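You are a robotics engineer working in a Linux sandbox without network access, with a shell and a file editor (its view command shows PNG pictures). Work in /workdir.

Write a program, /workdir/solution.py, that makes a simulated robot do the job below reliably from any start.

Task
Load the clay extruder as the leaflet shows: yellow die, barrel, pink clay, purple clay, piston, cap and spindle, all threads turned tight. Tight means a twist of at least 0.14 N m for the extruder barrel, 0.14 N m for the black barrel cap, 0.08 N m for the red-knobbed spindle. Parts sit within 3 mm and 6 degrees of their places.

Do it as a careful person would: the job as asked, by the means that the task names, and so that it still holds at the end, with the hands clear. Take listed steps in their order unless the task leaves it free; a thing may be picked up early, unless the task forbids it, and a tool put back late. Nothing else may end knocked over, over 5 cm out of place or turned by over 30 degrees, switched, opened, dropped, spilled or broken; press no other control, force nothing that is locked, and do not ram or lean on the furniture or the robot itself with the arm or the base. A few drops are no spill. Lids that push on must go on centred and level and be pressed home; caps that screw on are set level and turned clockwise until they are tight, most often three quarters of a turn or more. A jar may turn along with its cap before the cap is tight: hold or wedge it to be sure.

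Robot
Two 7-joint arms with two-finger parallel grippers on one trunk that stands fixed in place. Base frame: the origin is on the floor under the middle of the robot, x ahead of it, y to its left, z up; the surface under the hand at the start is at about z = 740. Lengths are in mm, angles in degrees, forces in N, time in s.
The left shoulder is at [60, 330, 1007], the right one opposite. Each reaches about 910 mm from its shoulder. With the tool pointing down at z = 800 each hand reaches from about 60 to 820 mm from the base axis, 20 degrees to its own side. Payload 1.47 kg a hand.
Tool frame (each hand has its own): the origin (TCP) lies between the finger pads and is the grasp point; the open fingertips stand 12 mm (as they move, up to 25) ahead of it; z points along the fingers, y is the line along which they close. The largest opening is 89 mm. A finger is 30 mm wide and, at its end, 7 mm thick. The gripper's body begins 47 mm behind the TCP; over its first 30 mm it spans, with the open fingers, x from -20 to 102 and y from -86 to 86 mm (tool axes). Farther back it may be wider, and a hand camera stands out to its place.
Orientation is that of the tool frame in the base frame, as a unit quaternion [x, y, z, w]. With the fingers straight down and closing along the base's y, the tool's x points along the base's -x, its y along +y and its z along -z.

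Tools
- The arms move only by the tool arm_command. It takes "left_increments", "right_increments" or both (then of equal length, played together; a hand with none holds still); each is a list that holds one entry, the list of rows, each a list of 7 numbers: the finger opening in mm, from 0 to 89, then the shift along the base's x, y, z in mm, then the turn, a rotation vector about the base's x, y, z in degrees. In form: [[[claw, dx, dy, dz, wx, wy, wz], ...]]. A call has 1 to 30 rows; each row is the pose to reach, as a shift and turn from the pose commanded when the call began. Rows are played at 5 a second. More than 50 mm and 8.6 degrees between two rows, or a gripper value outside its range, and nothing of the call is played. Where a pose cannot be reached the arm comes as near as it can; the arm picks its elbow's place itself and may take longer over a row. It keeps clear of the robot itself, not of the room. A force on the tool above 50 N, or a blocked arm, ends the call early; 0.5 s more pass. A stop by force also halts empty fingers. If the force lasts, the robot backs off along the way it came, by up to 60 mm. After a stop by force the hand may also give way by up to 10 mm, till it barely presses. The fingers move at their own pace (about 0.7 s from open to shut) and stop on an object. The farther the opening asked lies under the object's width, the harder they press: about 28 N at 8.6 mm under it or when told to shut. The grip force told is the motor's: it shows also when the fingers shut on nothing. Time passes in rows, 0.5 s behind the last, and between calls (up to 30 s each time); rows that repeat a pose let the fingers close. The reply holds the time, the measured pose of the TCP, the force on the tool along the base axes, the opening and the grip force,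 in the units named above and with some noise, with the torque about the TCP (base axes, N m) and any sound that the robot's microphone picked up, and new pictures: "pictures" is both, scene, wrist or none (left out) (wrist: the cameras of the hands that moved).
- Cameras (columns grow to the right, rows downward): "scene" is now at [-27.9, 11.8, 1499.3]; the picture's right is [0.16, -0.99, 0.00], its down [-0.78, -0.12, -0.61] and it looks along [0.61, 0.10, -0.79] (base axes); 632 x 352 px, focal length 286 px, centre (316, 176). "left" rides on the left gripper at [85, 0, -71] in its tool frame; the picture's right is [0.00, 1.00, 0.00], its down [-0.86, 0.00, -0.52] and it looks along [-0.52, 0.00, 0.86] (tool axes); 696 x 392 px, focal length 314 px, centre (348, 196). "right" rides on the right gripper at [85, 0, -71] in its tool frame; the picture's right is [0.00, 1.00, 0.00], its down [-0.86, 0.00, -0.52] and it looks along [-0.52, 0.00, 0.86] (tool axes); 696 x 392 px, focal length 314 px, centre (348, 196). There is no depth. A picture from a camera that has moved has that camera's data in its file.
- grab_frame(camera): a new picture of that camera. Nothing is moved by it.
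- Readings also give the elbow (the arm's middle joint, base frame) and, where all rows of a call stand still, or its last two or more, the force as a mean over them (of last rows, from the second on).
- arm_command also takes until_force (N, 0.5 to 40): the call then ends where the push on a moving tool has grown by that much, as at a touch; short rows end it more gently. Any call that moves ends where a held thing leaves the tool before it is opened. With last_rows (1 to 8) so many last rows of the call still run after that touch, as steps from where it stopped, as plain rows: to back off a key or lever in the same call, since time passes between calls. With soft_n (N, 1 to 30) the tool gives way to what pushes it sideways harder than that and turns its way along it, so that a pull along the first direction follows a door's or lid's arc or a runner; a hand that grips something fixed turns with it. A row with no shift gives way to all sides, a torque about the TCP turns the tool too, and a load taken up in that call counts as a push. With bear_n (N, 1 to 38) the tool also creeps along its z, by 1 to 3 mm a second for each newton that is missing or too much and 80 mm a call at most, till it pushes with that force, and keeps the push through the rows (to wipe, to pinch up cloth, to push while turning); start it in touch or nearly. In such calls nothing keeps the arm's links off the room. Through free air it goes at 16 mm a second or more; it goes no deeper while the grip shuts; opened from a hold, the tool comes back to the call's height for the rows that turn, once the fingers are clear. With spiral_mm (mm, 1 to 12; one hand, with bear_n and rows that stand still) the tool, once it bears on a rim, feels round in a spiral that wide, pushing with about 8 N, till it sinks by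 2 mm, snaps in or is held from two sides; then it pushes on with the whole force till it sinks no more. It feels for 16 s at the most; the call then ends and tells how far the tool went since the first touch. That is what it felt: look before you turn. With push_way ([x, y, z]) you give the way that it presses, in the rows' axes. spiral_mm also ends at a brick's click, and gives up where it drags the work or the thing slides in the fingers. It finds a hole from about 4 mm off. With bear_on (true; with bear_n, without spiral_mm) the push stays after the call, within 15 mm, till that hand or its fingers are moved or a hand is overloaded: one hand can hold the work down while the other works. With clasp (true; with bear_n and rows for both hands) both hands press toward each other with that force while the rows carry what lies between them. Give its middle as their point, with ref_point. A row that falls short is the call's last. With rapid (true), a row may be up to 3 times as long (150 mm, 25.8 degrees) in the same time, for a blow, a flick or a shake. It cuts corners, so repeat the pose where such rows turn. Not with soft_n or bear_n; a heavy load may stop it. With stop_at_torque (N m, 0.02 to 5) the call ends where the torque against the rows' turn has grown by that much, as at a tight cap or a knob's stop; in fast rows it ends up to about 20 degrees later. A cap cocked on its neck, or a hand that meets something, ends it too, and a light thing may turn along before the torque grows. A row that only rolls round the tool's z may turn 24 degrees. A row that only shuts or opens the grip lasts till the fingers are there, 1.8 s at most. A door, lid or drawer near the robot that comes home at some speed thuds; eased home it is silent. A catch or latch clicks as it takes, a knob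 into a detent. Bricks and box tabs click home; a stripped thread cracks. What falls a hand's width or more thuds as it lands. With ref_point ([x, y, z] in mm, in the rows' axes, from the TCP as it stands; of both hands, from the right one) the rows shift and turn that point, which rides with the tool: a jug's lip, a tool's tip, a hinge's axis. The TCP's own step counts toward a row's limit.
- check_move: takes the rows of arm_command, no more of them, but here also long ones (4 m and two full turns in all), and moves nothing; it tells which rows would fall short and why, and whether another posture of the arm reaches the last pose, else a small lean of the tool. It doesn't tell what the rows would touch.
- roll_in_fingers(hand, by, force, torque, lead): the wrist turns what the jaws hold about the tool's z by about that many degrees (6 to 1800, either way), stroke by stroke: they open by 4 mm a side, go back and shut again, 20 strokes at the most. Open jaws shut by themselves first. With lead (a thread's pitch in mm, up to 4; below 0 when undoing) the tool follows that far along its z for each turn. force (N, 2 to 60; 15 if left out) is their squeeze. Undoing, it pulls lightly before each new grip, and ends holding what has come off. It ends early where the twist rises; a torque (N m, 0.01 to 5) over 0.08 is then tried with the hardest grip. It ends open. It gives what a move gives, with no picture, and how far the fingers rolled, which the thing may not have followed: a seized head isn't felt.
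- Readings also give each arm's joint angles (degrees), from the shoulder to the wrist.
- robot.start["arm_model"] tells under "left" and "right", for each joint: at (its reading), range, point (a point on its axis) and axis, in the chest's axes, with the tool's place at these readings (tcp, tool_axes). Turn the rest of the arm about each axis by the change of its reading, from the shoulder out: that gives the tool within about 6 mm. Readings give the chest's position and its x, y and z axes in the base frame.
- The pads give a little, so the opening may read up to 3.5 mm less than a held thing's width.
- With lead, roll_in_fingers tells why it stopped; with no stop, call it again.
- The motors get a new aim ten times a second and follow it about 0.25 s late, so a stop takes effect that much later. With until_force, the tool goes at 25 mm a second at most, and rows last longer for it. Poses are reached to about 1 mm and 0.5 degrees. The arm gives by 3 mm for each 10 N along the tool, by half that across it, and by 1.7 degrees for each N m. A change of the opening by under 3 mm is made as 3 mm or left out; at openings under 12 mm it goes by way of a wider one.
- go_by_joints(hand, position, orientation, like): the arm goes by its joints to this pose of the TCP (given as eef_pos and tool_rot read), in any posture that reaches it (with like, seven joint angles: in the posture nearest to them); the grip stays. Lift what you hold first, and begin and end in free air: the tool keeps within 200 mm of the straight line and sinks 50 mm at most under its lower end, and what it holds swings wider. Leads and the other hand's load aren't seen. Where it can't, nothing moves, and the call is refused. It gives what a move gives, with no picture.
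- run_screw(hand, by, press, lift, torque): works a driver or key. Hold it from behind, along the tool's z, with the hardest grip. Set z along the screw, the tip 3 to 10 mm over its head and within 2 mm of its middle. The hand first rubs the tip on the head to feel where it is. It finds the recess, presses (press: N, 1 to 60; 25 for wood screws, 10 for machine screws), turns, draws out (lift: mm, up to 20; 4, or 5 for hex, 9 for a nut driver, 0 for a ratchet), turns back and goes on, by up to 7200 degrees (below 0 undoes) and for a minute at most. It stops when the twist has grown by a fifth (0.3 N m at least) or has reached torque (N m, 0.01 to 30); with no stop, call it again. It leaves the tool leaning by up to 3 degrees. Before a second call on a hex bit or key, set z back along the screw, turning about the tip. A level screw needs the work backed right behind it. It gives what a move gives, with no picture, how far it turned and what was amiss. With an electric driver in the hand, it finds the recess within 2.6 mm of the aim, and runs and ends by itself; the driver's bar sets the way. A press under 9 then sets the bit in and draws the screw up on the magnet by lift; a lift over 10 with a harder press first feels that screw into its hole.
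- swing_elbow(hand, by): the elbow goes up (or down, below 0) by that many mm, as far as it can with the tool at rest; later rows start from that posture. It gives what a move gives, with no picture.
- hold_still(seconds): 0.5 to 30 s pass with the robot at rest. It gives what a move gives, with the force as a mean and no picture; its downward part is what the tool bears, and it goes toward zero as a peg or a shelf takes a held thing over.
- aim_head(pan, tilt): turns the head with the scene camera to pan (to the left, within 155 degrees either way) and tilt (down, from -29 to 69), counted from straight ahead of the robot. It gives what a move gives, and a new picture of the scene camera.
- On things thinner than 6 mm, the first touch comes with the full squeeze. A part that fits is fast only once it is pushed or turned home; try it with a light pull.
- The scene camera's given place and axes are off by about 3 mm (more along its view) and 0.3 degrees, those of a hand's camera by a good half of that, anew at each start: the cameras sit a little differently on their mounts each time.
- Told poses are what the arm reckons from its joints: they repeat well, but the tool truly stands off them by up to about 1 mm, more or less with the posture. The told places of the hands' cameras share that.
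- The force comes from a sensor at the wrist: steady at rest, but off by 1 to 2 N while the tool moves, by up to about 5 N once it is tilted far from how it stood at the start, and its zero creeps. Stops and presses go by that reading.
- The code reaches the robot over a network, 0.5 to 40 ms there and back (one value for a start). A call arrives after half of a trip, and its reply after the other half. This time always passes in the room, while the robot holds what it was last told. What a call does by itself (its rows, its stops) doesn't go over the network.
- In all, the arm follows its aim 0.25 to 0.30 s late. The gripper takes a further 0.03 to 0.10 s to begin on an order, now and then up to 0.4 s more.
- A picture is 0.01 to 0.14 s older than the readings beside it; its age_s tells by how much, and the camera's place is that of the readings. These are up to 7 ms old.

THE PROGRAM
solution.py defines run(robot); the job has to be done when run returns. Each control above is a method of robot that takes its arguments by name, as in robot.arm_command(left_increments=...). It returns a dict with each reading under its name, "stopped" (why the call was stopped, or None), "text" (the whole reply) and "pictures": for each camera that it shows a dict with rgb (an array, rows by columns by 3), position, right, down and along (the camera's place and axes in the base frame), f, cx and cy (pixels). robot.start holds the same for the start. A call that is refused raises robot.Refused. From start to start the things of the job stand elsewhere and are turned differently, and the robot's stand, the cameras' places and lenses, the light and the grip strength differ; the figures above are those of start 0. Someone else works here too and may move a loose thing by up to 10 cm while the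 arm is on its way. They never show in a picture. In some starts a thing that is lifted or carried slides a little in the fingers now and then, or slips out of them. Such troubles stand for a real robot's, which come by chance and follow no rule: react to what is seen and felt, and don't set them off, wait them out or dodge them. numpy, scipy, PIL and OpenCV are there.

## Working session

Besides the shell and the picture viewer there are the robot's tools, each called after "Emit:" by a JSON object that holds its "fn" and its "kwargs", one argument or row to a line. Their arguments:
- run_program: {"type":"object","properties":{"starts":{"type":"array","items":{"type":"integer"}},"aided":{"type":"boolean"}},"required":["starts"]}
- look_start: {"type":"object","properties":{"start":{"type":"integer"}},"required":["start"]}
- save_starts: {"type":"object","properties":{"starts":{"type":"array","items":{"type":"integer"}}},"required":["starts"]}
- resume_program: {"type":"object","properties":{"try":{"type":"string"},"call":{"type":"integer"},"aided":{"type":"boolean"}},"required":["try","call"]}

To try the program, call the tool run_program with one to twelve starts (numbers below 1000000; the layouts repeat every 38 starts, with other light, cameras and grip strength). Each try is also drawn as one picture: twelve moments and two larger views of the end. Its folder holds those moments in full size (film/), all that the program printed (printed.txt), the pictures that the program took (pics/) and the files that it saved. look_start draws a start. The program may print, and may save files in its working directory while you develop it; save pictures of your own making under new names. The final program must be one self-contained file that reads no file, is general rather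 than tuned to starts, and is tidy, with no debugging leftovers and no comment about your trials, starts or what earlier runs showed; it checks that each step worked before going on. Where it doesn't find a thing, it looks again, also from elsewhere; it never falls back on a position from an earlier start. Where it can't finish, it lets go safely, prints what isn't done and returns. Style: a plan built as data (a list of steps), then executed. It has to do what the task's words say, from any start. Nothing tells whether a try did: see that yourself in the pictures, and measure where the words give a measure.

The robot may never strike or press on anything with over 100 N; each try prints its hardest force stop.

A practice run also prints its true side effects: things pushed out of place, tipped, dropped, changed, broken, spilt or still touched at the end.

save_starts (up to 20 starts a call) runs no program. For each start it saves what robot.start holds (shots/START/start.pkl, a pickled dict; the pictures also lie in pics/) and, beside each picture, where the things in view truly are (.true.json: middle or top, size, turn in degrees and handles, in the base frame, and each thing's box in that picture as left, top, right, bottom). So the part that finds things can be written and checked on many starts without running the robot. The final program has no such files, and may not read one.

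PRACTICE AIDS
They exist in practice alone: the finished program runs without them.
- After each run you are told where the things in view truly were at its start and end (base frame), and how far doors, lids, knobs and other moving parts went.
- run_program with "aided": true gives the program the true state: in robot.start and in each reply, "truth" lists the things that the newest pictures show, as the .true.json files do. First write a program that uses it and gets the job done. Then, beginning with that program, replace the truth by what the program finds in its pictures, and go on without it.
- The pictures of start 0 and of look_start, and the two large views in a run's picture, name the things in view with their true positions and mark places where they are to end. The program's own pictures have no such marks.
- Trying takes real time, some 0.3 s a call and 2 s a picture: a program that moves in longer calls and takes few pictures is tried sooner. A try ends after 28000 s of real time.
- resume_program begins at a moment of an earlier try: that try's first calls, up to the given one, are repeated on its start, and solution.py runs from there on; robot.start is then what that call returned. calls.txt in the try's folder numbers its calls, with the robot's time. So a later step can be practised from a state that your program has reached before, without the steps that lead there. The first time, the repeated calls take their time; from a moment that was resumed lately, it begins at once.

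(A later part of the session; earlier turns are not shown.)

View /workdir/v/a.png

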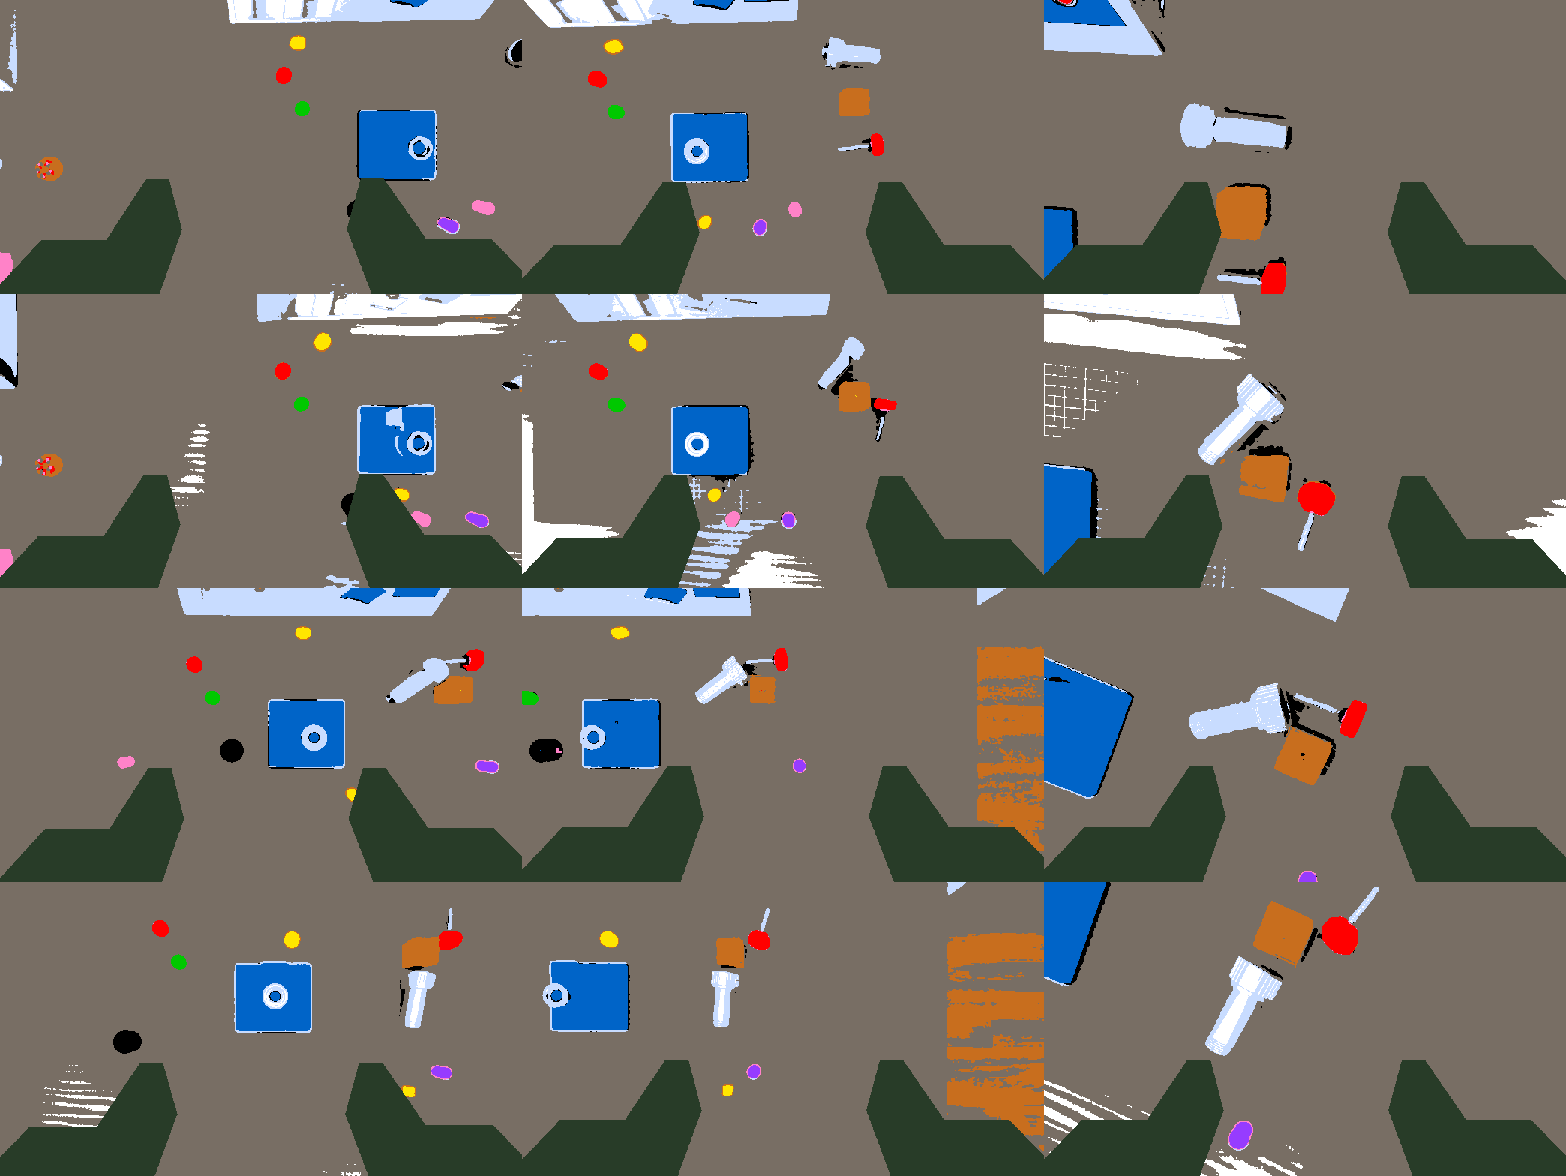

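```bash
cd /workdir; ls; ls src dev runs; cat src/a_geometry.py src/b1_models.py
```

```text
dev
pics
runs
shots
solution.py
src
start0
tab.py
tab.txt
tab2.py
v
dev:
base.py
cam1.py
cam2.py
cam3.py
col.py
crops.py
dims.py
e1.py
e2.py
e3.py
kin.py
lib.py
sheet.py
t.py

runs:
003_start5
004_start3
005_start35
006_start19
006_start5
007_start0
007_start11
007_start17
007_start20
007_start24
007_start25
007_start33
007_start36
007_start4
007_start9

src:
a_geometry.py
b1_models.py
b2_vision.py
c_arm.py
import cv2
import numpy as np
from scipy import ndimage
from scipy.optimize import least_squares
from scipy.spatial.transform import Rotation

X, Y, Z = np.eye(3)


class Failed(Exception):
    """A step, or one attempt at it, did not work."""


# ------------------------------------------------------------------ geometry

def unit(v):
    return np.asarray(v, float) / np.maximum(np.linalg.norm(v, axis=-1, keepdims=True), 1e-9)


def turn(axis, degrees):
    return Rotation.from_rotvec(np.asarray(axis, float) * degrees, degrees=True).as_matrix()


def angle(a, b):
    return float(np.degrees(np.arccos(np.clip(unit(a) @ unit(b), -1, 1))))


def bearing(v):
    return float(np.degrees(np.arctan2(v[1], v[0])))


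def heading(degrees):
    return turn(Z, degrees) @ X


def swing(a, b):
    """The shortest rotation that takes direction a to direction b."""
    return Rotation.align_vectors([b], [a])[0].as_matrix()


class Pose:
    """A rigid frame. The operator @ chains frames or maps points."""

    def __init__(self, p=(0, 0, 0), R=np.eye(3)):
        self.p, self.R = np.array(p, float), np.array(R, float)
        self.x, self.y, self.z = self.R.T

    def __matmul__(self, other):
        if isinstance(other, Pose):
            return Pose(self @ other.p, self.R @ other.R)
        return np.asarray(other, float) @ self.R.T + self.p

    def inv(self):
        return Pose(-self.R.T @ self.p, self.R.T)

    def shifted(self, by):
        return Pose(self.p + by, self.R)

    def turned(self, R, about=None):
        about = self.p if about is None else np.asarray(about)
        return Pose(about + R @ (self.p - about), R @ self.R)

    def nudged(self, d):
        """Shifted by d[:3] and turned by the rotation vector d[3:], in its own axes."""
        return self @ Pose(d[:3], turn(d[3:], 1))

    def way_to(self, other):
        """Shift and rotation vector, in base axes, from this frame to the other."""
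        spin = Rotation.from_matrix(other.R @ self.R.T).as_rotvec(degrees=True)
        return np.r_[other.p - self.p, spin]


def tool_axes(camera_side, pitch=0.0):
    """Fingers down and the camera toward that bearing, then pitched up toward it."""
    return turn(Z, camera_side) @ turn(Y, -pitch) @ turn(X, 180)


# -------------------------------------------------------------------- shapes

def ring(radius, z, sides=36):
    a = np.linspace(0, 2 * np.pi, sides, endpoint=False)
    return np.c_[radius * np.cos(a), radius * np.sin(a), np.full(sides, z)]


class Drum:
    """A round or many-sided piece about the z axis, with eased rims."""

    def __init__(self, colours, radius, low, high, sides=36, ease=0.7):
        self.colours, self.radius, self.low, self.high = colours, radius, low, high
        self.corners = np.vstack([ring(radius - ease, low, sides), ring(radius, low + ease, sides),
                                  ring(radius, high - ease, sides), ring(radius - ease, high, sides)])

    def distance(self, p):
        half = (self.high - self.low) / 2
        return outside(np.stack([np.hypot(p[..., 0], p[..., 1]) - self.radius,
                                 abs(p[..., 2] - self.low - half) - half], -1))


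class Box:
    """A block between two opposite corners."""

    def __init__(self, colours, low, high):
        self.colours, self.low, self.high = colours, np.array(low, float), np.array(high, float)
        self.corners = np.stack(np.meshgrid(*zip(low, high)), -1).reshape(-1, 3).astype(float)

    def distance(self, p):
        return outside(abs(p - (self.low + self.high) / 2) - (self.high - self.low) / 2)

    def skin(self, spacing):
        ticks = [np.linspace(a, b, int(np.ceil((b - a) / spacing)) + 1)
                 for a, b in zip(self.low, self.high)]
        p = np.stack(np.meshgrid(*ticks), -1).reshape(-1, 3)
        return p[self.distance(p) > -1e-6]


def outside(excess):
    """Signed distance to a solid, from how far a point lies beyond each pair of its faces."""
    return np.linalg.norm(np.maximum(excess, 0), axis=-1) + np.minimum(excess.max(-1), 0)


class Thing:
    """A known shape; a loose part has its origin in its middle and z toward its top."""

    def __init__(self, name, *pieces):
        self.name, self.pieces = name, pieces
        self.corners = np.vstack([piece.corners for piece in pieces])
        self.half = self.corners[:, 2].max()
        self.radius = self.corners[:, 0].max()
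        self.pose = None

    def distance(self, points):
        local = self.pose.inv() @ points
        return np.min([piece.distance(local) for piece in self.pieces], 0)


def fingertip(opening):
    """How far the fingertips stand ahead of the TCP; the fingers swing on links."""
    return np.sqrt(55.0 ** 2 - (opening / 2 - 9) ** 2) - 30.0
```

```bash
cd /workdir; cat src/b2_vision.py
```

```text
# -------------------------------------------------------------------- vision

CAMERA_MOUNT = Pose([85, 0, -71], turn(Y, -31.13) @ turn(Z, 90))

# Log red/green and log blue/green of each material, counted from those of the work top.
HUES = {
    "top": [(0.02, 0.02), (-0.04, -0.03), (0.05, -0.05), (-0.06, -0.12), (0.08, 0.04)],
    "steel": [(-0.08, 0.11), (-0.11, 0.16)],
    "blue": [(-0.25, 0.19), (-0.4, 0.25)],
    "yellow": [(0.08, -0.6), (0.1, -1.0), (-0.08, -0.42), (0.22, -0.85)],
    "pink": [(0.13, 0.25), (0.28, 0.26), (0.42, 0.28)],
    "purple": [(0.08, 0.44), (0.2, 0.55)],
    "red": [(0.55, 0.04), (0.9, 0.0)],
    "green": [(-0.5, -0.2), (-0.8, -0.3)],
    "wood": [(0.16, -0.19), (0.27, -0.3)],
}
LABELS = [*HUES, "black", "glare", "hand"]


def log_colours(rgb):
    """Log brightness, log red/green and log blue/green."""
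    log = np.log(cv2.GaussianBlur(rgb.astype(np.float32), (0, 0), 0.9) + 4)
    return np.dstack([log.mean(2), log[..., 0] - log[..., 1], log[..., 2] - log[..., 1]])


def sample(image, uv, method=cv2.INTER_LINEAR):
    uv = uv.astype(np.float32)
    return cv2.remap(image, uv[..., 0], uv[..., 1], method, borderMode=cv2.BORDER_REPLICATE)


class View:
    """A picture of a hand camera, with the camera's pose and a material label for each pixel."""

    def __init__(self, picture, tool, mount, opening, cast=None):
        self.rgb = picture["rgb"].astype(np.float32)
        self.tool, self.camera = tool, tool @ mount
        self.f, self.centre = picture["f"], np.array([picture["cx"], picture["cy"]]) - 0.5
        self.size = np.array(self.rgb.shape[1::-1])
        self.hand = self.own_fingers(opening)
        colours = log_colours(self.rgb)
        typical = np.median(colours[~self.hand], 0)
        self.cast = typical[1:] if cast is None else cast
        self.bright = colours[..., 0] - typical[0]
        self.hue = colours[..., 1:] - self.cast
        gaps = [np.min([((self.hue - np.float32(h)) ** 2).sum(2) for h in hues], 0)
                for hues in HUES.values()]
        self.labels = np.argmin(gaps, 0).astype(np.uint8)
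        grey = self.has("top", "steel")
        self.labels[self.has("steel") & (self.bright < -0.4) | grey & (self.bright < -0.9)] = (
            LABELS.index("black"))
        self.labels[grey & (self.rgb[..., :2].min(2) > 243)] = LABELS.index("glare")
        self.labels[self.hand] = LABELS.index("hand")

    def has(self, *colours):
        return np.isin(self.labels, [LABELS.index(colour) for colour in colours])

    def project(self, points):
        q = self.camera.inv() @ points
        return q[..., :2] / np.maximum(q[..., 2:], 5) * self.f + self.centre

    def at_height(self, uv, z):
        ray = np.insert((np.asarray(uv) - self.centre) / self.f, 2, 1, -1) @ self.camera.R.T
        return self.camera.p + ray * (z - self.camera.p[2]) / np.minimum(ray[..., 2:], -0.05)

    def shows(self, points):
        uv = self.project(points)
        within = ((uv > 3) & (uv < self.size - 4)).all(-1)
        u, v = np.clip(uv, 0, self.size - 1).astype(int).T
        return within & ~self.hand[v, u]

    def cover(self, *clouds):
        """Mask of what the convex hulls of these point sets cover."""
        mask = np.zeros(self.rgb.shape[:2], np.uint8)
        for cloud in clouds:
            uv = np.clip(self.project(cloud), -2000, 2000)
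            cv2.fillConvexPoly(mask, cv2.convexHull(np.int32(uv * 8)), 1, shift=3)
        return mask > 0

    def own_fingers(self, opening):
        tip, y = fingertip(opening), opening / 2
        boxes = [Box((), (-17, y - 0.3, tip - 60), (17, y + 10, tip)),
                 Box((), (-18, y + 1, tip - 70), (19, y + 30, tip - 34))]
        return self.cover(*[self.tool @ (box.corners * [1, side, 1])
                            for box in boxes for side in (1, -1)])

    def outline(self, pieces, pose):
        """Points on the visible outline of a shape: places, picture normals, and the piece of each."""
        clouds = [pose @ piece.corners for piece in pieces]
        flats = [self.project(cloud).astype(np.float32) for cloud in clouds]
        hulls = [cv2.convexHull(flat, returnPoints=False)[:, 0] for flat in flats]
        sides = [np.roll(flat[hull], -1, 0) - flat[hull] for flat, hull in zip(flats, hulls)]
        normals = [unit(side[:, ::-1] * [1, -1]) for side in sides]
        for k, piece in enumerate(pieces):
            hull = np.r_[hulls[k], hulls[k][0]]
            run = np.r_[0, np.cumsum(np.linalg.norm(sides[k], axis=1))]
            at = np.arange(0, run[-1], max(2.0, run[-1] / 160))
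            points = np.transpose([np.interp(at, run, c) for c in clouds[k][hull].T])
            normal = normals[k][np.searchsorted(run, at, "right") - 1]
            free, uv = self.shows(points), self.project(points)
            for j in set(range(len(pieces))) - {k}:
                free &= ((uv[:, None] - flats[j][hulls[j]]) * normals[j]).sum(2).max(1) > 1.5
            if free.any():
                yield points[free], normal[free], piece

    def edges(self, points, normals, colours, reach):
        """For outline points: how many pixels off the true edge is along the normal, and how clear."""
        t = np.arange(-reach - 3, reach + 3.1, 0.5)
        uv = self.project(points)[:, None] + normals[:, None] * t[:, None]
        along = normals[:, None, ::-1] * [0.8, -0.8]
        line = sum(sample(self.rgb, uv + k * along) for k in (-1, 0, 1))
        line = line @ np.transpose([[0.33, 0.33, 0.33], [1.5, -1.5, 0], [0, -1.5, 1.5]])
        line /= line[..., 0].mean(1)[:, None, None] + 30
        step = np.linalg.norm(ndimage.gaussian_filter1d(line, 2.2, 1, order=1, mode="nearest"), axis=2)
        clarity = step / (step + 0.04)
        labels = sample(self.labels, uv, cv2.INTER_NEAREST)
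        merit = clarity - 0.3 * (t / (reach + 1)) ** 2
        if colours:
            vote = np.array([1.0 if name in colours else 0.0 if name in ("glare", "hand", "black")
                             else -1.0 for name in LABELS])
            merit = merit + np.cumsum(vote[labels], 1) * 0.06
        peak = (step >= np.roll(step, 1, 1)) & (step >= np.roll(step, -1, 1))
        merit = np.where(abs(t) > reach, -9, merit + 0.15 * peak)
        rows, k = np.arange(len(points)), merit.argmax(1)
        a, b, c = (step[rows, k + j] for j in (-1, 0, 1))
        fine = np.clip((a - c) / np.minimum(2 * (a - 2 * b + c), -1e-9), -0.5, 0.5)
        clear = labels[rows, k] != LABELS.index("hand")
        return t[k] + 0.5 * fine, clarity[rows, k] * clear * np.where(peak[rows, k], 1, 0.5)

    def slopes(self, points, normals, pose):
        """Pixels that outline points move along their normals per mm and per degree of a nudge."""
        q = self.camera.inv() @ points
        push = np.c_[normals, -(normals * q[:, :2]).sum(1) / q[:, 2]] * self.f / q[:, 2:]
        push = push @ self.camera.R.T @ pose.R
        return np.c_[push, np.radians(np.cross(pose.inv() @ points, push))]


def fit(pieces, pose, views, freedom, reaches=(8, 6, 4, 3, 2, 2, 2), anchor=None):
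    """Fit a shape's outline to the pictures. Returns its pose and a quality from 0 to 1.

    freedom is how far it may stray from the anchor: mm along and degrees about its own axes.
    """
    anchor, stiff, quality = anchor or pose, 1 / np.maximum(freedom, 1e-3) ** 2, 0.0
    for reach in reaches:
        found = [(view.slopes(points, normals, pose), *view.edges(points, normals, piece.colours, reach))
                 for view in views for points, normals, piece in view.outline(pieces, pose)]
        if not found:
            return pose, 0.0
        slope, off, clarity = map(np.concatenate, zip(*found))
        back = (pose.way_to(anchor).reshape(2, 3) @ pose.R).ravel()
        step = np.zeros(6)
        for scale in (reach, reach / 2, reach / 3):
            weight = clarity / (1 + ((off - slope @ step) / scale) ** 2) ** 2
            step = np.linalg.solve(slope.T * weight @ slope + np.diag(stiff),
                                   slope.T * weight @ off + stiff * back)
        pose = pose.nudged(step)
        quality = np.mean(np.minimum(clarity / 0.5, 1) * np.exp(-(off - slope @ step) ** 2 / 1.5))
    return pose, float(quality)


def finger_edges(opening):
    """Points on the outline of the open fingers in the tool frame, and which way is out."""
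    y = opening / 2
    lines = [((15, y + 2.5, 10.23), (15, y + 5.5, 10.23), (0, 0, 1)),
             ((11, y + 0.56, 11.28), (-11, y + 0.56, 11.17), (0, -1, 0)),
             ((-15.67, y + 0.56, 7), (-15.67, y + 0.56, -17), (0, -1, 0)),
             ((15, y + 7.64, 9), (15, y + 7.64, -2), (0, 1, 0))]
    for side in (1, -1):
        for a, b, out in np.array(lines) * [1, side, 1]:
            yield np.linspace(a, b, 8), out


def calibrate(picture, opening):
    """The camera's true place on the hand, from where the open fingers appear."""
    view = View(picture, Pose(), CAMERA_MOUNT, opening)
    grey, nudge = view.rgb.mean(2), np.zeros(6)
    for reach, ceiling in ((13, 110), (6, 255), (3, 255), (3, 255)):
        seen, t = [], np.arange(-reach, reach + 0.1, 0.1)
        for points, out in finger_edges(opening):
            uv = view.project(points)
            normal = unit((uv[-1] - uv[0])[::-1] * [1, -1])
            normal *= np.sign(normal @ (view.project(points[0] + out) - uv[0]))
            line = sample(np.minimum(grey, ceiling), uv[:, None] + np.outer(t, normal))
            off = t[ndimage.gaussian_filter1d(line, 7, 1, order=1, mode="nearest").argmax(1)]
            seen.append((points, normal, uv @ normal + off))

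        def misfit(d):
            view.camera = CAMERA_MOUNT.nudged(d)
            gaps = [view.project(points) @ normal - edge for points, normal, edge in seen]
            return np.r_[np.ravel(gaps) / 0.3, d / [1.3, 1.3, 2, 0.12, 0.12, 0.12]]

        nudge = least_squares(misfit, nudge, loss="soft_l1").x
    return CAMERA_MOUNT.nudged(nudge), np.median(abs(misfit(nudge))) * 0.3
```

```bash
cd /workdir; cat src/c_arm.py; cat dev/e3.py; cat dev/lib.py; cat dev/dims.py
```

```text
# ---------------------------------------------------------------------- arms

UPPER_ARM = np.array([52.5, 0, 293.0])
FOREARM = np.array([-77.5, 0, 342.5])
WRIST_TO_TCP = np.array([-76.0, 0, 246.8])
STRAIGHT_ELBOW = 23.0
TRAVEL_HEIGHT = 1010.0
TRAVEL_REACH = 560.0
OPEN = 89.0


class Arm:
    """One arm with its gripper and camera."""

    def __init__(self, cell, name):
        self.cell, self.name = cell, name
        start = cell.robot.start
        model = start["arm_model"][name]
        self.shoulder = np.add(model["point"][0], start["chest position"])
        self.limits = np.array(model["range"], float)
        self.limits[3, 0] = STRAIGHT_ELBOW
        self.signs = np.where(np.arange(7) % 2, 1, np.sign(model["axis"][0][2]))
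        self.side = np.sign(self.shoulder[1])
        self.opening = OPEN
        self.mount = CAMERA_MOUNT

    def read(self, what):
        return np.array(self.cell.reading[f"{self.name}_{what}"], float)

    @property
    def pose(self):
        return Pose(self.read("eef_pos"), Rotation.from_quat(self.read("tool_rot")).as_matrix())

    @property
    def width(self):
        return float(self.read("gripper_width"))

    def outward(self, point):
        return bearing(np.asarray(point) - self.shoulder)

    def posture(self, pose, near=None):
        """The most comfortable joint angles for a pose and their cost; (None, inf) if out of reach."""
        def about(axis, radians):
            return Rotation.from_rotvec(np.outer(radians, axis))

        roll = np.radians(np.tile(np.arange(-168, 169, 4.0), 2))
        branch = np.repeat([1, -1], len(roll) // 2)
        hand = Rotation.from_matrix(pose.R) * about(Z, np.pi - roll)
        reach = pose.p - hand.apply(WRIST_TO_TCP) - self.shoulder
        a, b = np.linalg.norm(UPPER_ARM), np.linalg.norm(FOREARM)
        bend = ((reach ** 2).sum(1) - a * a - b * b) / (2 * a * b)
        elbow = np.radians(angle(UPPER_ARM, FOREARM)) + np.arccos(np.clip(bend, -1, 1))
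        in_forearm = about(Y, -elbow).apply(UPPER_ARM) + FOREARM
        in_hand = hand.inv().apply(reach)
        cosine = in_forearm[:, 2] / np.hypot(in_hand[:, 0], in_hand[:, 2])
        nod = branch * np.arccos(np.clip(cosine, -1, 1)) - np.arctan2(in_hand[:, 0], in_hand[:, 2])
        across = about(Y, nod).apply(in_hand)
        twist = np.arctan2(0, in_forearm[:, 0]) - np.arctan2(across[:, 1], across[:, 0])
        upper = hand * about(Y, -nod) * about(Z, -twist) * about(Y, -elbow)
        first, rest = upper.as_euler("ZYZ"), np.c_[elbow, twist, nod, roll]
        flipped = first * [1, -1, 1] + [np.pi, 0, np.pi]
        joints = np.degrees(np.r_[np.c_[first, rest], np.c_[flipped, rest]]) * self.signs
        joints = (joints + 180) % 360 - 180
        margin = np.minimum(joints - self.limits[:, 0], self.limits[:, 1] - joints).min(1)
        elbow_drop = np.tile(a - upper.apply(UPPER_ARM)[:, 2], 2)
        cost = (elbow_drop / 5 + 2 * np.maximum(0, 35 - margin)
                + 0.1 * abs(joints[:, [2, 4]]).sum(1))
        if near is not None:
            cost = cost + abs(joints - near).sum(1)
        cost[~np.tile((abs(bend) < 1) & (abs(cosine) < 1), 2) | (margin < 10)] = np.inf
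        cost[elbow_drop > a] = np.inf
        best = cost.argmin()
        return (joints[best] if np.isfinite(cost[best]) else None), cost[best]

    def strain(self, *poses):
        return max(self.posture(pose)[1] for pose in poses)

    def play(self, steps, **options):
        rows = [[float(self.opening), *map(float, step)] for step in steps]
        return self.cell.call("arm_command", **{f"{self.name}_increments": [rows]}, **options)

    def glide(self, way, stride=40.0, rest=0, **options):
        """A straight move by a shift and a rotation vector. Returns why it stopped early, if it did."""
        way = np.r_[way, np.zeros(6 - len(way))]
        count = max(np.linalg.norm(way[:3]) / stride, np.linalg.norm(way[3:]) / 8, 1)
        count = min(int(np.ceil(count)), 30 - rest)
        shares = np.r_[np.arange(1, count + 1) / count, np.ones(rest)]
        return self.play(np.outer(shares, way), **options)["stopped"]

    def move(self, pose, stride=40.0, **options):
        """A straight move through free air, which has to arrive."""
        stopped = self.glide(self.pose.way_to(pose), stride, **options)
        miss = self.pose.way_to(pose)
        if stopped or np.linalg.norm(miss[:3]) > 6 or np.linalg.norm(miss[3:]) > 3:
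            raise Failed(f"the {self.name} arm did not arrive ({stopped or 'out of reach'})")

    def settle(self, pose, within=0.25):
        """Trim away what a move has left over."""
        for _ in range(5):
            miss = self.pose.way_to(pose)
            if np.linalg.norm(miss[:3]) < within and np.linalg.norm(miss[3:]) < 0.3:
                break
            self.glide(miss, stride=10, rest=2)

    def grip(self, opening):
        self.opening = float(np.clip(opening, 0, OPEN))
        self.glide([0, 0, 0], rest=4)

    def above(self, pose):
        """The place over a pose, drawn in toward the shoulder, where the arm can swing freely."""
        out = (pose.p - self.shoulder) * [1, 1, 0]
        for reach in TRAVEL_REACH - np.arange(0, 200, 40):
            p = self.shoulder + unit(out) * min(np.linalg.norm(out), reach)
            high = Pose([p[0], p[1], max(pose.p[2], TRAVEL_HEIGHT)], pose.R)
            if np.isfinite(self.strain(high)):
                break
        return high

    def over(self, pose):
        """The way between a pose and its place above: up first, as far as the arm reaches."""
        high = self.above(pose)
        for share in np.linspace(0, 1, 6):
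            p = pose.p + (high.p - pose.p) * [share, share, 0.6 + 0.4 * share]
            if self.strain(Pose(p, pose.R)) < self.strain(pose) + 25:
                break
        return Pose(p, pose.R), high

    def rise(self):
        for pose in self.over(self.pose):
            if np.linalg.norm(pose.p - self.pose.p) > 15:
                self.glide(self.pose.way_to(pose))

    def travel(self, pose):
        """Go up, swing over into a good posture, and come down to the pose."""
        goal = self.posture(pose)[0]
        if goal is None:
            raise Failed(f"the {self.name} arm cannot reach there")
        self.rise()
        low, high = self.over(pose)
        joints = self.posture(high, near=goal)[0]
        if joints is None:
            raise Failed(f"the {self.name} arm cannot get over that place")
        self.cell.call("go_by_joints", hand=self.name, position=high.p.tolist(),
                       orientation=Rotation.from_matrix(high.R).as_quat().tolist(),
                       like=joints.tolist())
        for stop in (low, pose):
            if np.linalg.norm(stop.p - self.pose.p) > 3:
                self.move(stop)

    def park(self):
        home = Pose(self.shoulder * [1, 1, 0] + [330, 30 * self.side, TRAVEL_HEIGHT], tool_axes(0))
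        if np.linalg.norm(self.pose.p - home.p) > 20:
            self.travel(home)

    def viewpoint(self, target, distance, camera_side, pitch):
        """The tool pose that has the target in the clear upper middle of the picture."""
        camera = Pose(R=tool_axes(camera_side, pitch)) @ self.mount
        return Pose(target - camera @ (unit([0, -0.08, 1]) * distance), tool_axes(camera_side, pitch))

import pickle
np.set_printoptions(precision=1, suppress=True, linewidth=200)
CAMERA_MOUNT = Pose([85, 0, -71], turn(Y, -31.13) @ turn(Z, 90))
class Cell:
    def __init__(s, robot):
        s.robot=robot; s.reading=robot.start; s.n=0
        s.arms=[Arm(s,'left'),Arm(s,'right')]
    def call(s,name,**k):
        try: out=getattr(s.robot,name)(**k)
        except s.robot.Refused as e: raise Failed(str(e))
        if 'left_eef_pos' in out: s.reading=out
        return out
    def snap(s,arm,tag):
        out=arm.play([[0]*6],pictures='wrist')
        pickle.dump(dict(pic=out['pictures'][arm.name],truth=out.get('truth'),pose=(arm.pose.p,arm.pose.R),width=arm.width,hand=arm.name,joints=arm.read('joint angles')),open('snap_%02d_%s.pkl'%(s.n,tag),'wb')); s.n+=1
def run(robot):
    c=Cell(robot)
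    T={t['name']:np.array(t['centre']) for t in robot.start['truth']}
    for a in c.arms: a.park()
    for a in c.arms:
        a.travel(a.viewpoint(np.array([610,170*a.side,745]),400,0,31)); c.snap(a,'survey')
    T.update({t['name']:np.array(t['centre']) for t in c.reading['truth']})
    for a in c.arms: a.park()
    for a in c.arms:
        for n in ['extruder stand','yellow hair die','extruder barrel','pink clay slug','purple clay slug','brass piston','black barrel cap','red-knobbed spindle']:
            if n not in T or (T[n][1]>=0)!=(a.side>0): continue
            t=T[n]+([8,0,30] if 'stand' in n else 0)
            v=a.viewpoint(t,215,a.outward(t),26)
            try:
                a.travel(v.shifted(v.y*60)); c.snap(a,n.split()[-2 if 'slug' in n else -1])
                a.move(v.shifted(-v.y*60)); c.snap(a,n.split()[-2 if 'slug' in n else -1])
            except Failed as e: print(n,e,a.read('joint angles'))
        a.park()
import pickle,glob,json,time
from PIL import Image, ImageDraw
for f in sorted(glob.glob('/workdir/src/*.py')): exec(compile(open(f).read(),f,'exec'))
np.set_printoptions(precision=2, suppress=True, linewidth=200)
PAL=np.array([[120,110,100],[200,220,255],[0,100,200],[255,230,0],[255,130,200],[150,60,255],[255,0,0],[0,200,0],[200,110,30],[0,0,0],[255,255,255],[40,60,40]],np.uint8)
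def sheet(ims,out,cols):
    w=max(i.width for i in ims); h=max(i.height for i in ims)
    M=Image.new('RGB',(w*cols,h*((len(ims)+cols-1)//cols)))
    for k,i in enumerate(ims): M.paste(i,((k%cols)*w,(k//cols)*h))
    M.save(out)
def truth(st):
    return {t['name']:t for c in('left','right','scene') for t in json.load(open(f'/workdir/shots/{int(st)%38}/pics/000_{c}.true.json'))['things']}
def load_run(r):
    V={}; mount={}; cast={}
    for f in sorted(glob.glob(r+'/snap*')):
        s=pickle.load(open(f,'rb')); h=s['hand']; tag=f.split('_')[-1][:-4]
        if h not in mount: mount[h],e=calibrate(s['pic'],88.8)
        v=View(s['pic'],Pose(*s['pose']),mount[h],s['width'],cast.get(h)); cast[h]=v.cast; v.s=s
        V.setdefault(tag,[]).append(v)
    return V
def draw(v,items,centre=None,half=60,sc=3,labels=False,text=''):
    c=v.project(np.array(centre if centre is not None else items[0][1].p)).round().astype(int)
    im=Image.fromarray(PAL[v.labels] if labels else v.rgb.astype('uint8')).crop((c[0]-half,c[1]-half,c[0]+half,c[1]+half)).resize((int(2*half*sc),)*2,Image.BICUBIC)
    d=ImageDraw.Draw(im)
    for pieces,pose in items:
        for pts,n,_ in v.outline(pieces,pose):
            for u in (v.project(pts)-c+half+.5)*sc: d.rectangle([u[0]-.5,u[1]-.5,u[0]+.4,u[1]+.4],fill=(0,255,0))
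    d.text((2,2),text,fill=(255,255,0))
    return im
exec(open('dev/lib.py').read())
import sys
M={'barrel':('extruder barrel',lambda g:[Drum(('steel',),g[0],-g[4],g[1]),Drum(('steel',),g[2],g[1],g[3]),Drum(('steel',),g[5],g[3],g[4])],[21,-22,19,-18,42,14]),
 'spindle':('red-knobbed spindle',lambda g:[Drum(('red',),g[0],g[1],g[2],6,1.5),Drum(('steel',),g[3],-g[2],g[1])],[17,20,34,4]),
 'die':('yellow hair die',lambda g:[Drum(('yellow',),g[0],-g[1],g[1])],[12,5.5]),
 'pink':('pink clay slug',lambda g:[Drum(('pink',),g[0],-g[1],g[1],ease=1.2)],[9.5,11]),
 'piston':('brass piston',lambda g:[Drum(('yellow',),g[0],-g[1],g[1])],[10,8]),
 'cap':('black barrel cap',lambda g:[Drum(('black',),g[0],-g[1],g[1])],[19,9.5])}
R={r.split('start')[1]:load_run(r) for r in sorted(glob.glob('runs/00[67]_*'))}
ims=[]
for tag,(name,mk,g) in M.items():
    g=np.array(g,float); P={}
    for st,V in R.items():
        t=truth(st)[name]; vs=V[tag]
        hyp=[Pose(t['centre'],turn(Z,a)@turn(Y,t['tilt'])@turn(Z,30)) for a in (range(0,360,30) if t['tilt'] else [0])]
        P[st]=max((fit(mk(g),h,vs,[5,5,5,20,20,20 if tag=='spindle' else 0]) for h in hyp),key=lambda x:x[1])[0]
    for it in range(3):
        def cost(g):
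            c=0;n=0
            for st,V in R.items():
                for v in V[tag]:
                    for pts,nr,pc in v.outline(mk(g),P[st]):
                        off,cl=v.edges(pts,nr,pc.colours,2); c+=(cl*np.exp(-off**2/1.)).sum(); n+=cl.sum()
            return c/n
        for k in range(len(g)):
            ds=np.array([-.8,-.4,-.2,0,.2,.4,.8]); g[k]+=ds[np.argmax([cost(g+np.eye(len(g))[k]*d) for d in ds])]
        Q={}
        for st,V in R.items(): P[st],Q[st]=fit(mk(g),P[st],V[tag],[5,5,5,20,20,20 if tag=='spindle' else 0],(3,2,2))
    E=np.array([P[st].p-truth(st)[name]['centre'] for st in R]); A=np.array([angle(P[st].z,Z)-truth(st)[name]['tilt'] for st in R])
    print(tag,g,'err mean',E.mean(0),'std',E.std(0),'\n tilt',A.round(),'q',np.array(list(Q.values())))
    for st in ['19','11','20','36','9']: ims.append(draw(R[st][tag][0],[(mk(g),P[st])],half=75 if tag in('barrel','spindle') else 37.5.__floor__(),sc=2 if tag in('barrel','spindle') else 4))
sheet(ims[:20]+ims[20:],'v/a.png',5)
```

Emit:
{"fn": "look_start", "kwargs": {
  "start": 35
}}

```text
time: 0.0
left_eef_pos: [458.3, 67.8, 1031.5]
left_tool_rot: [-0.001, 1.0, 0.0, 0.0]
left_wrist_force: [0.0, 0.0, 0.0]
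left_torque: [0.0, 0.0, 0.0]
left_gripper_width: 88.8
left_grip_force: 0.1
left_joint angles: [27.6, -0.4, 5.7, 106.7, 0.0, 73.6, -146.6]
left_elbow: [102.0, 302.1, 1300.0]
right_eef_pos: [390.9, -248.7, 1072.6]
right_tool_rot: [0.0, 1.0, 0.0, -0.001]
right_wrist_force: [0.0, 0.0, 0.0]
right_torque: [0.0, 0.0, 0.0]
right_gripper_width: 88.8
right_grip_force: 0.1
right_joint angles: [75.1, -41.1, -42.3, 123.4, -26.2, 89.6, -139.1]
right_elbow: [52.0, -497.2, 1253.1]
chest position: [0.0, -0.1, 1006.9]
chest axes: [[1.0, 0.0004, 0.0], [-0.0004, 1.0, 0.0], [0.0, 0.0, 1.0]]
head pan, tilt: [-6.8, 53.6]
pictures: runs/008_start35/pics/000_scene.png, runs/008_start35/pics/000_right.png, runs/008_start35/pics/000_left.png
```

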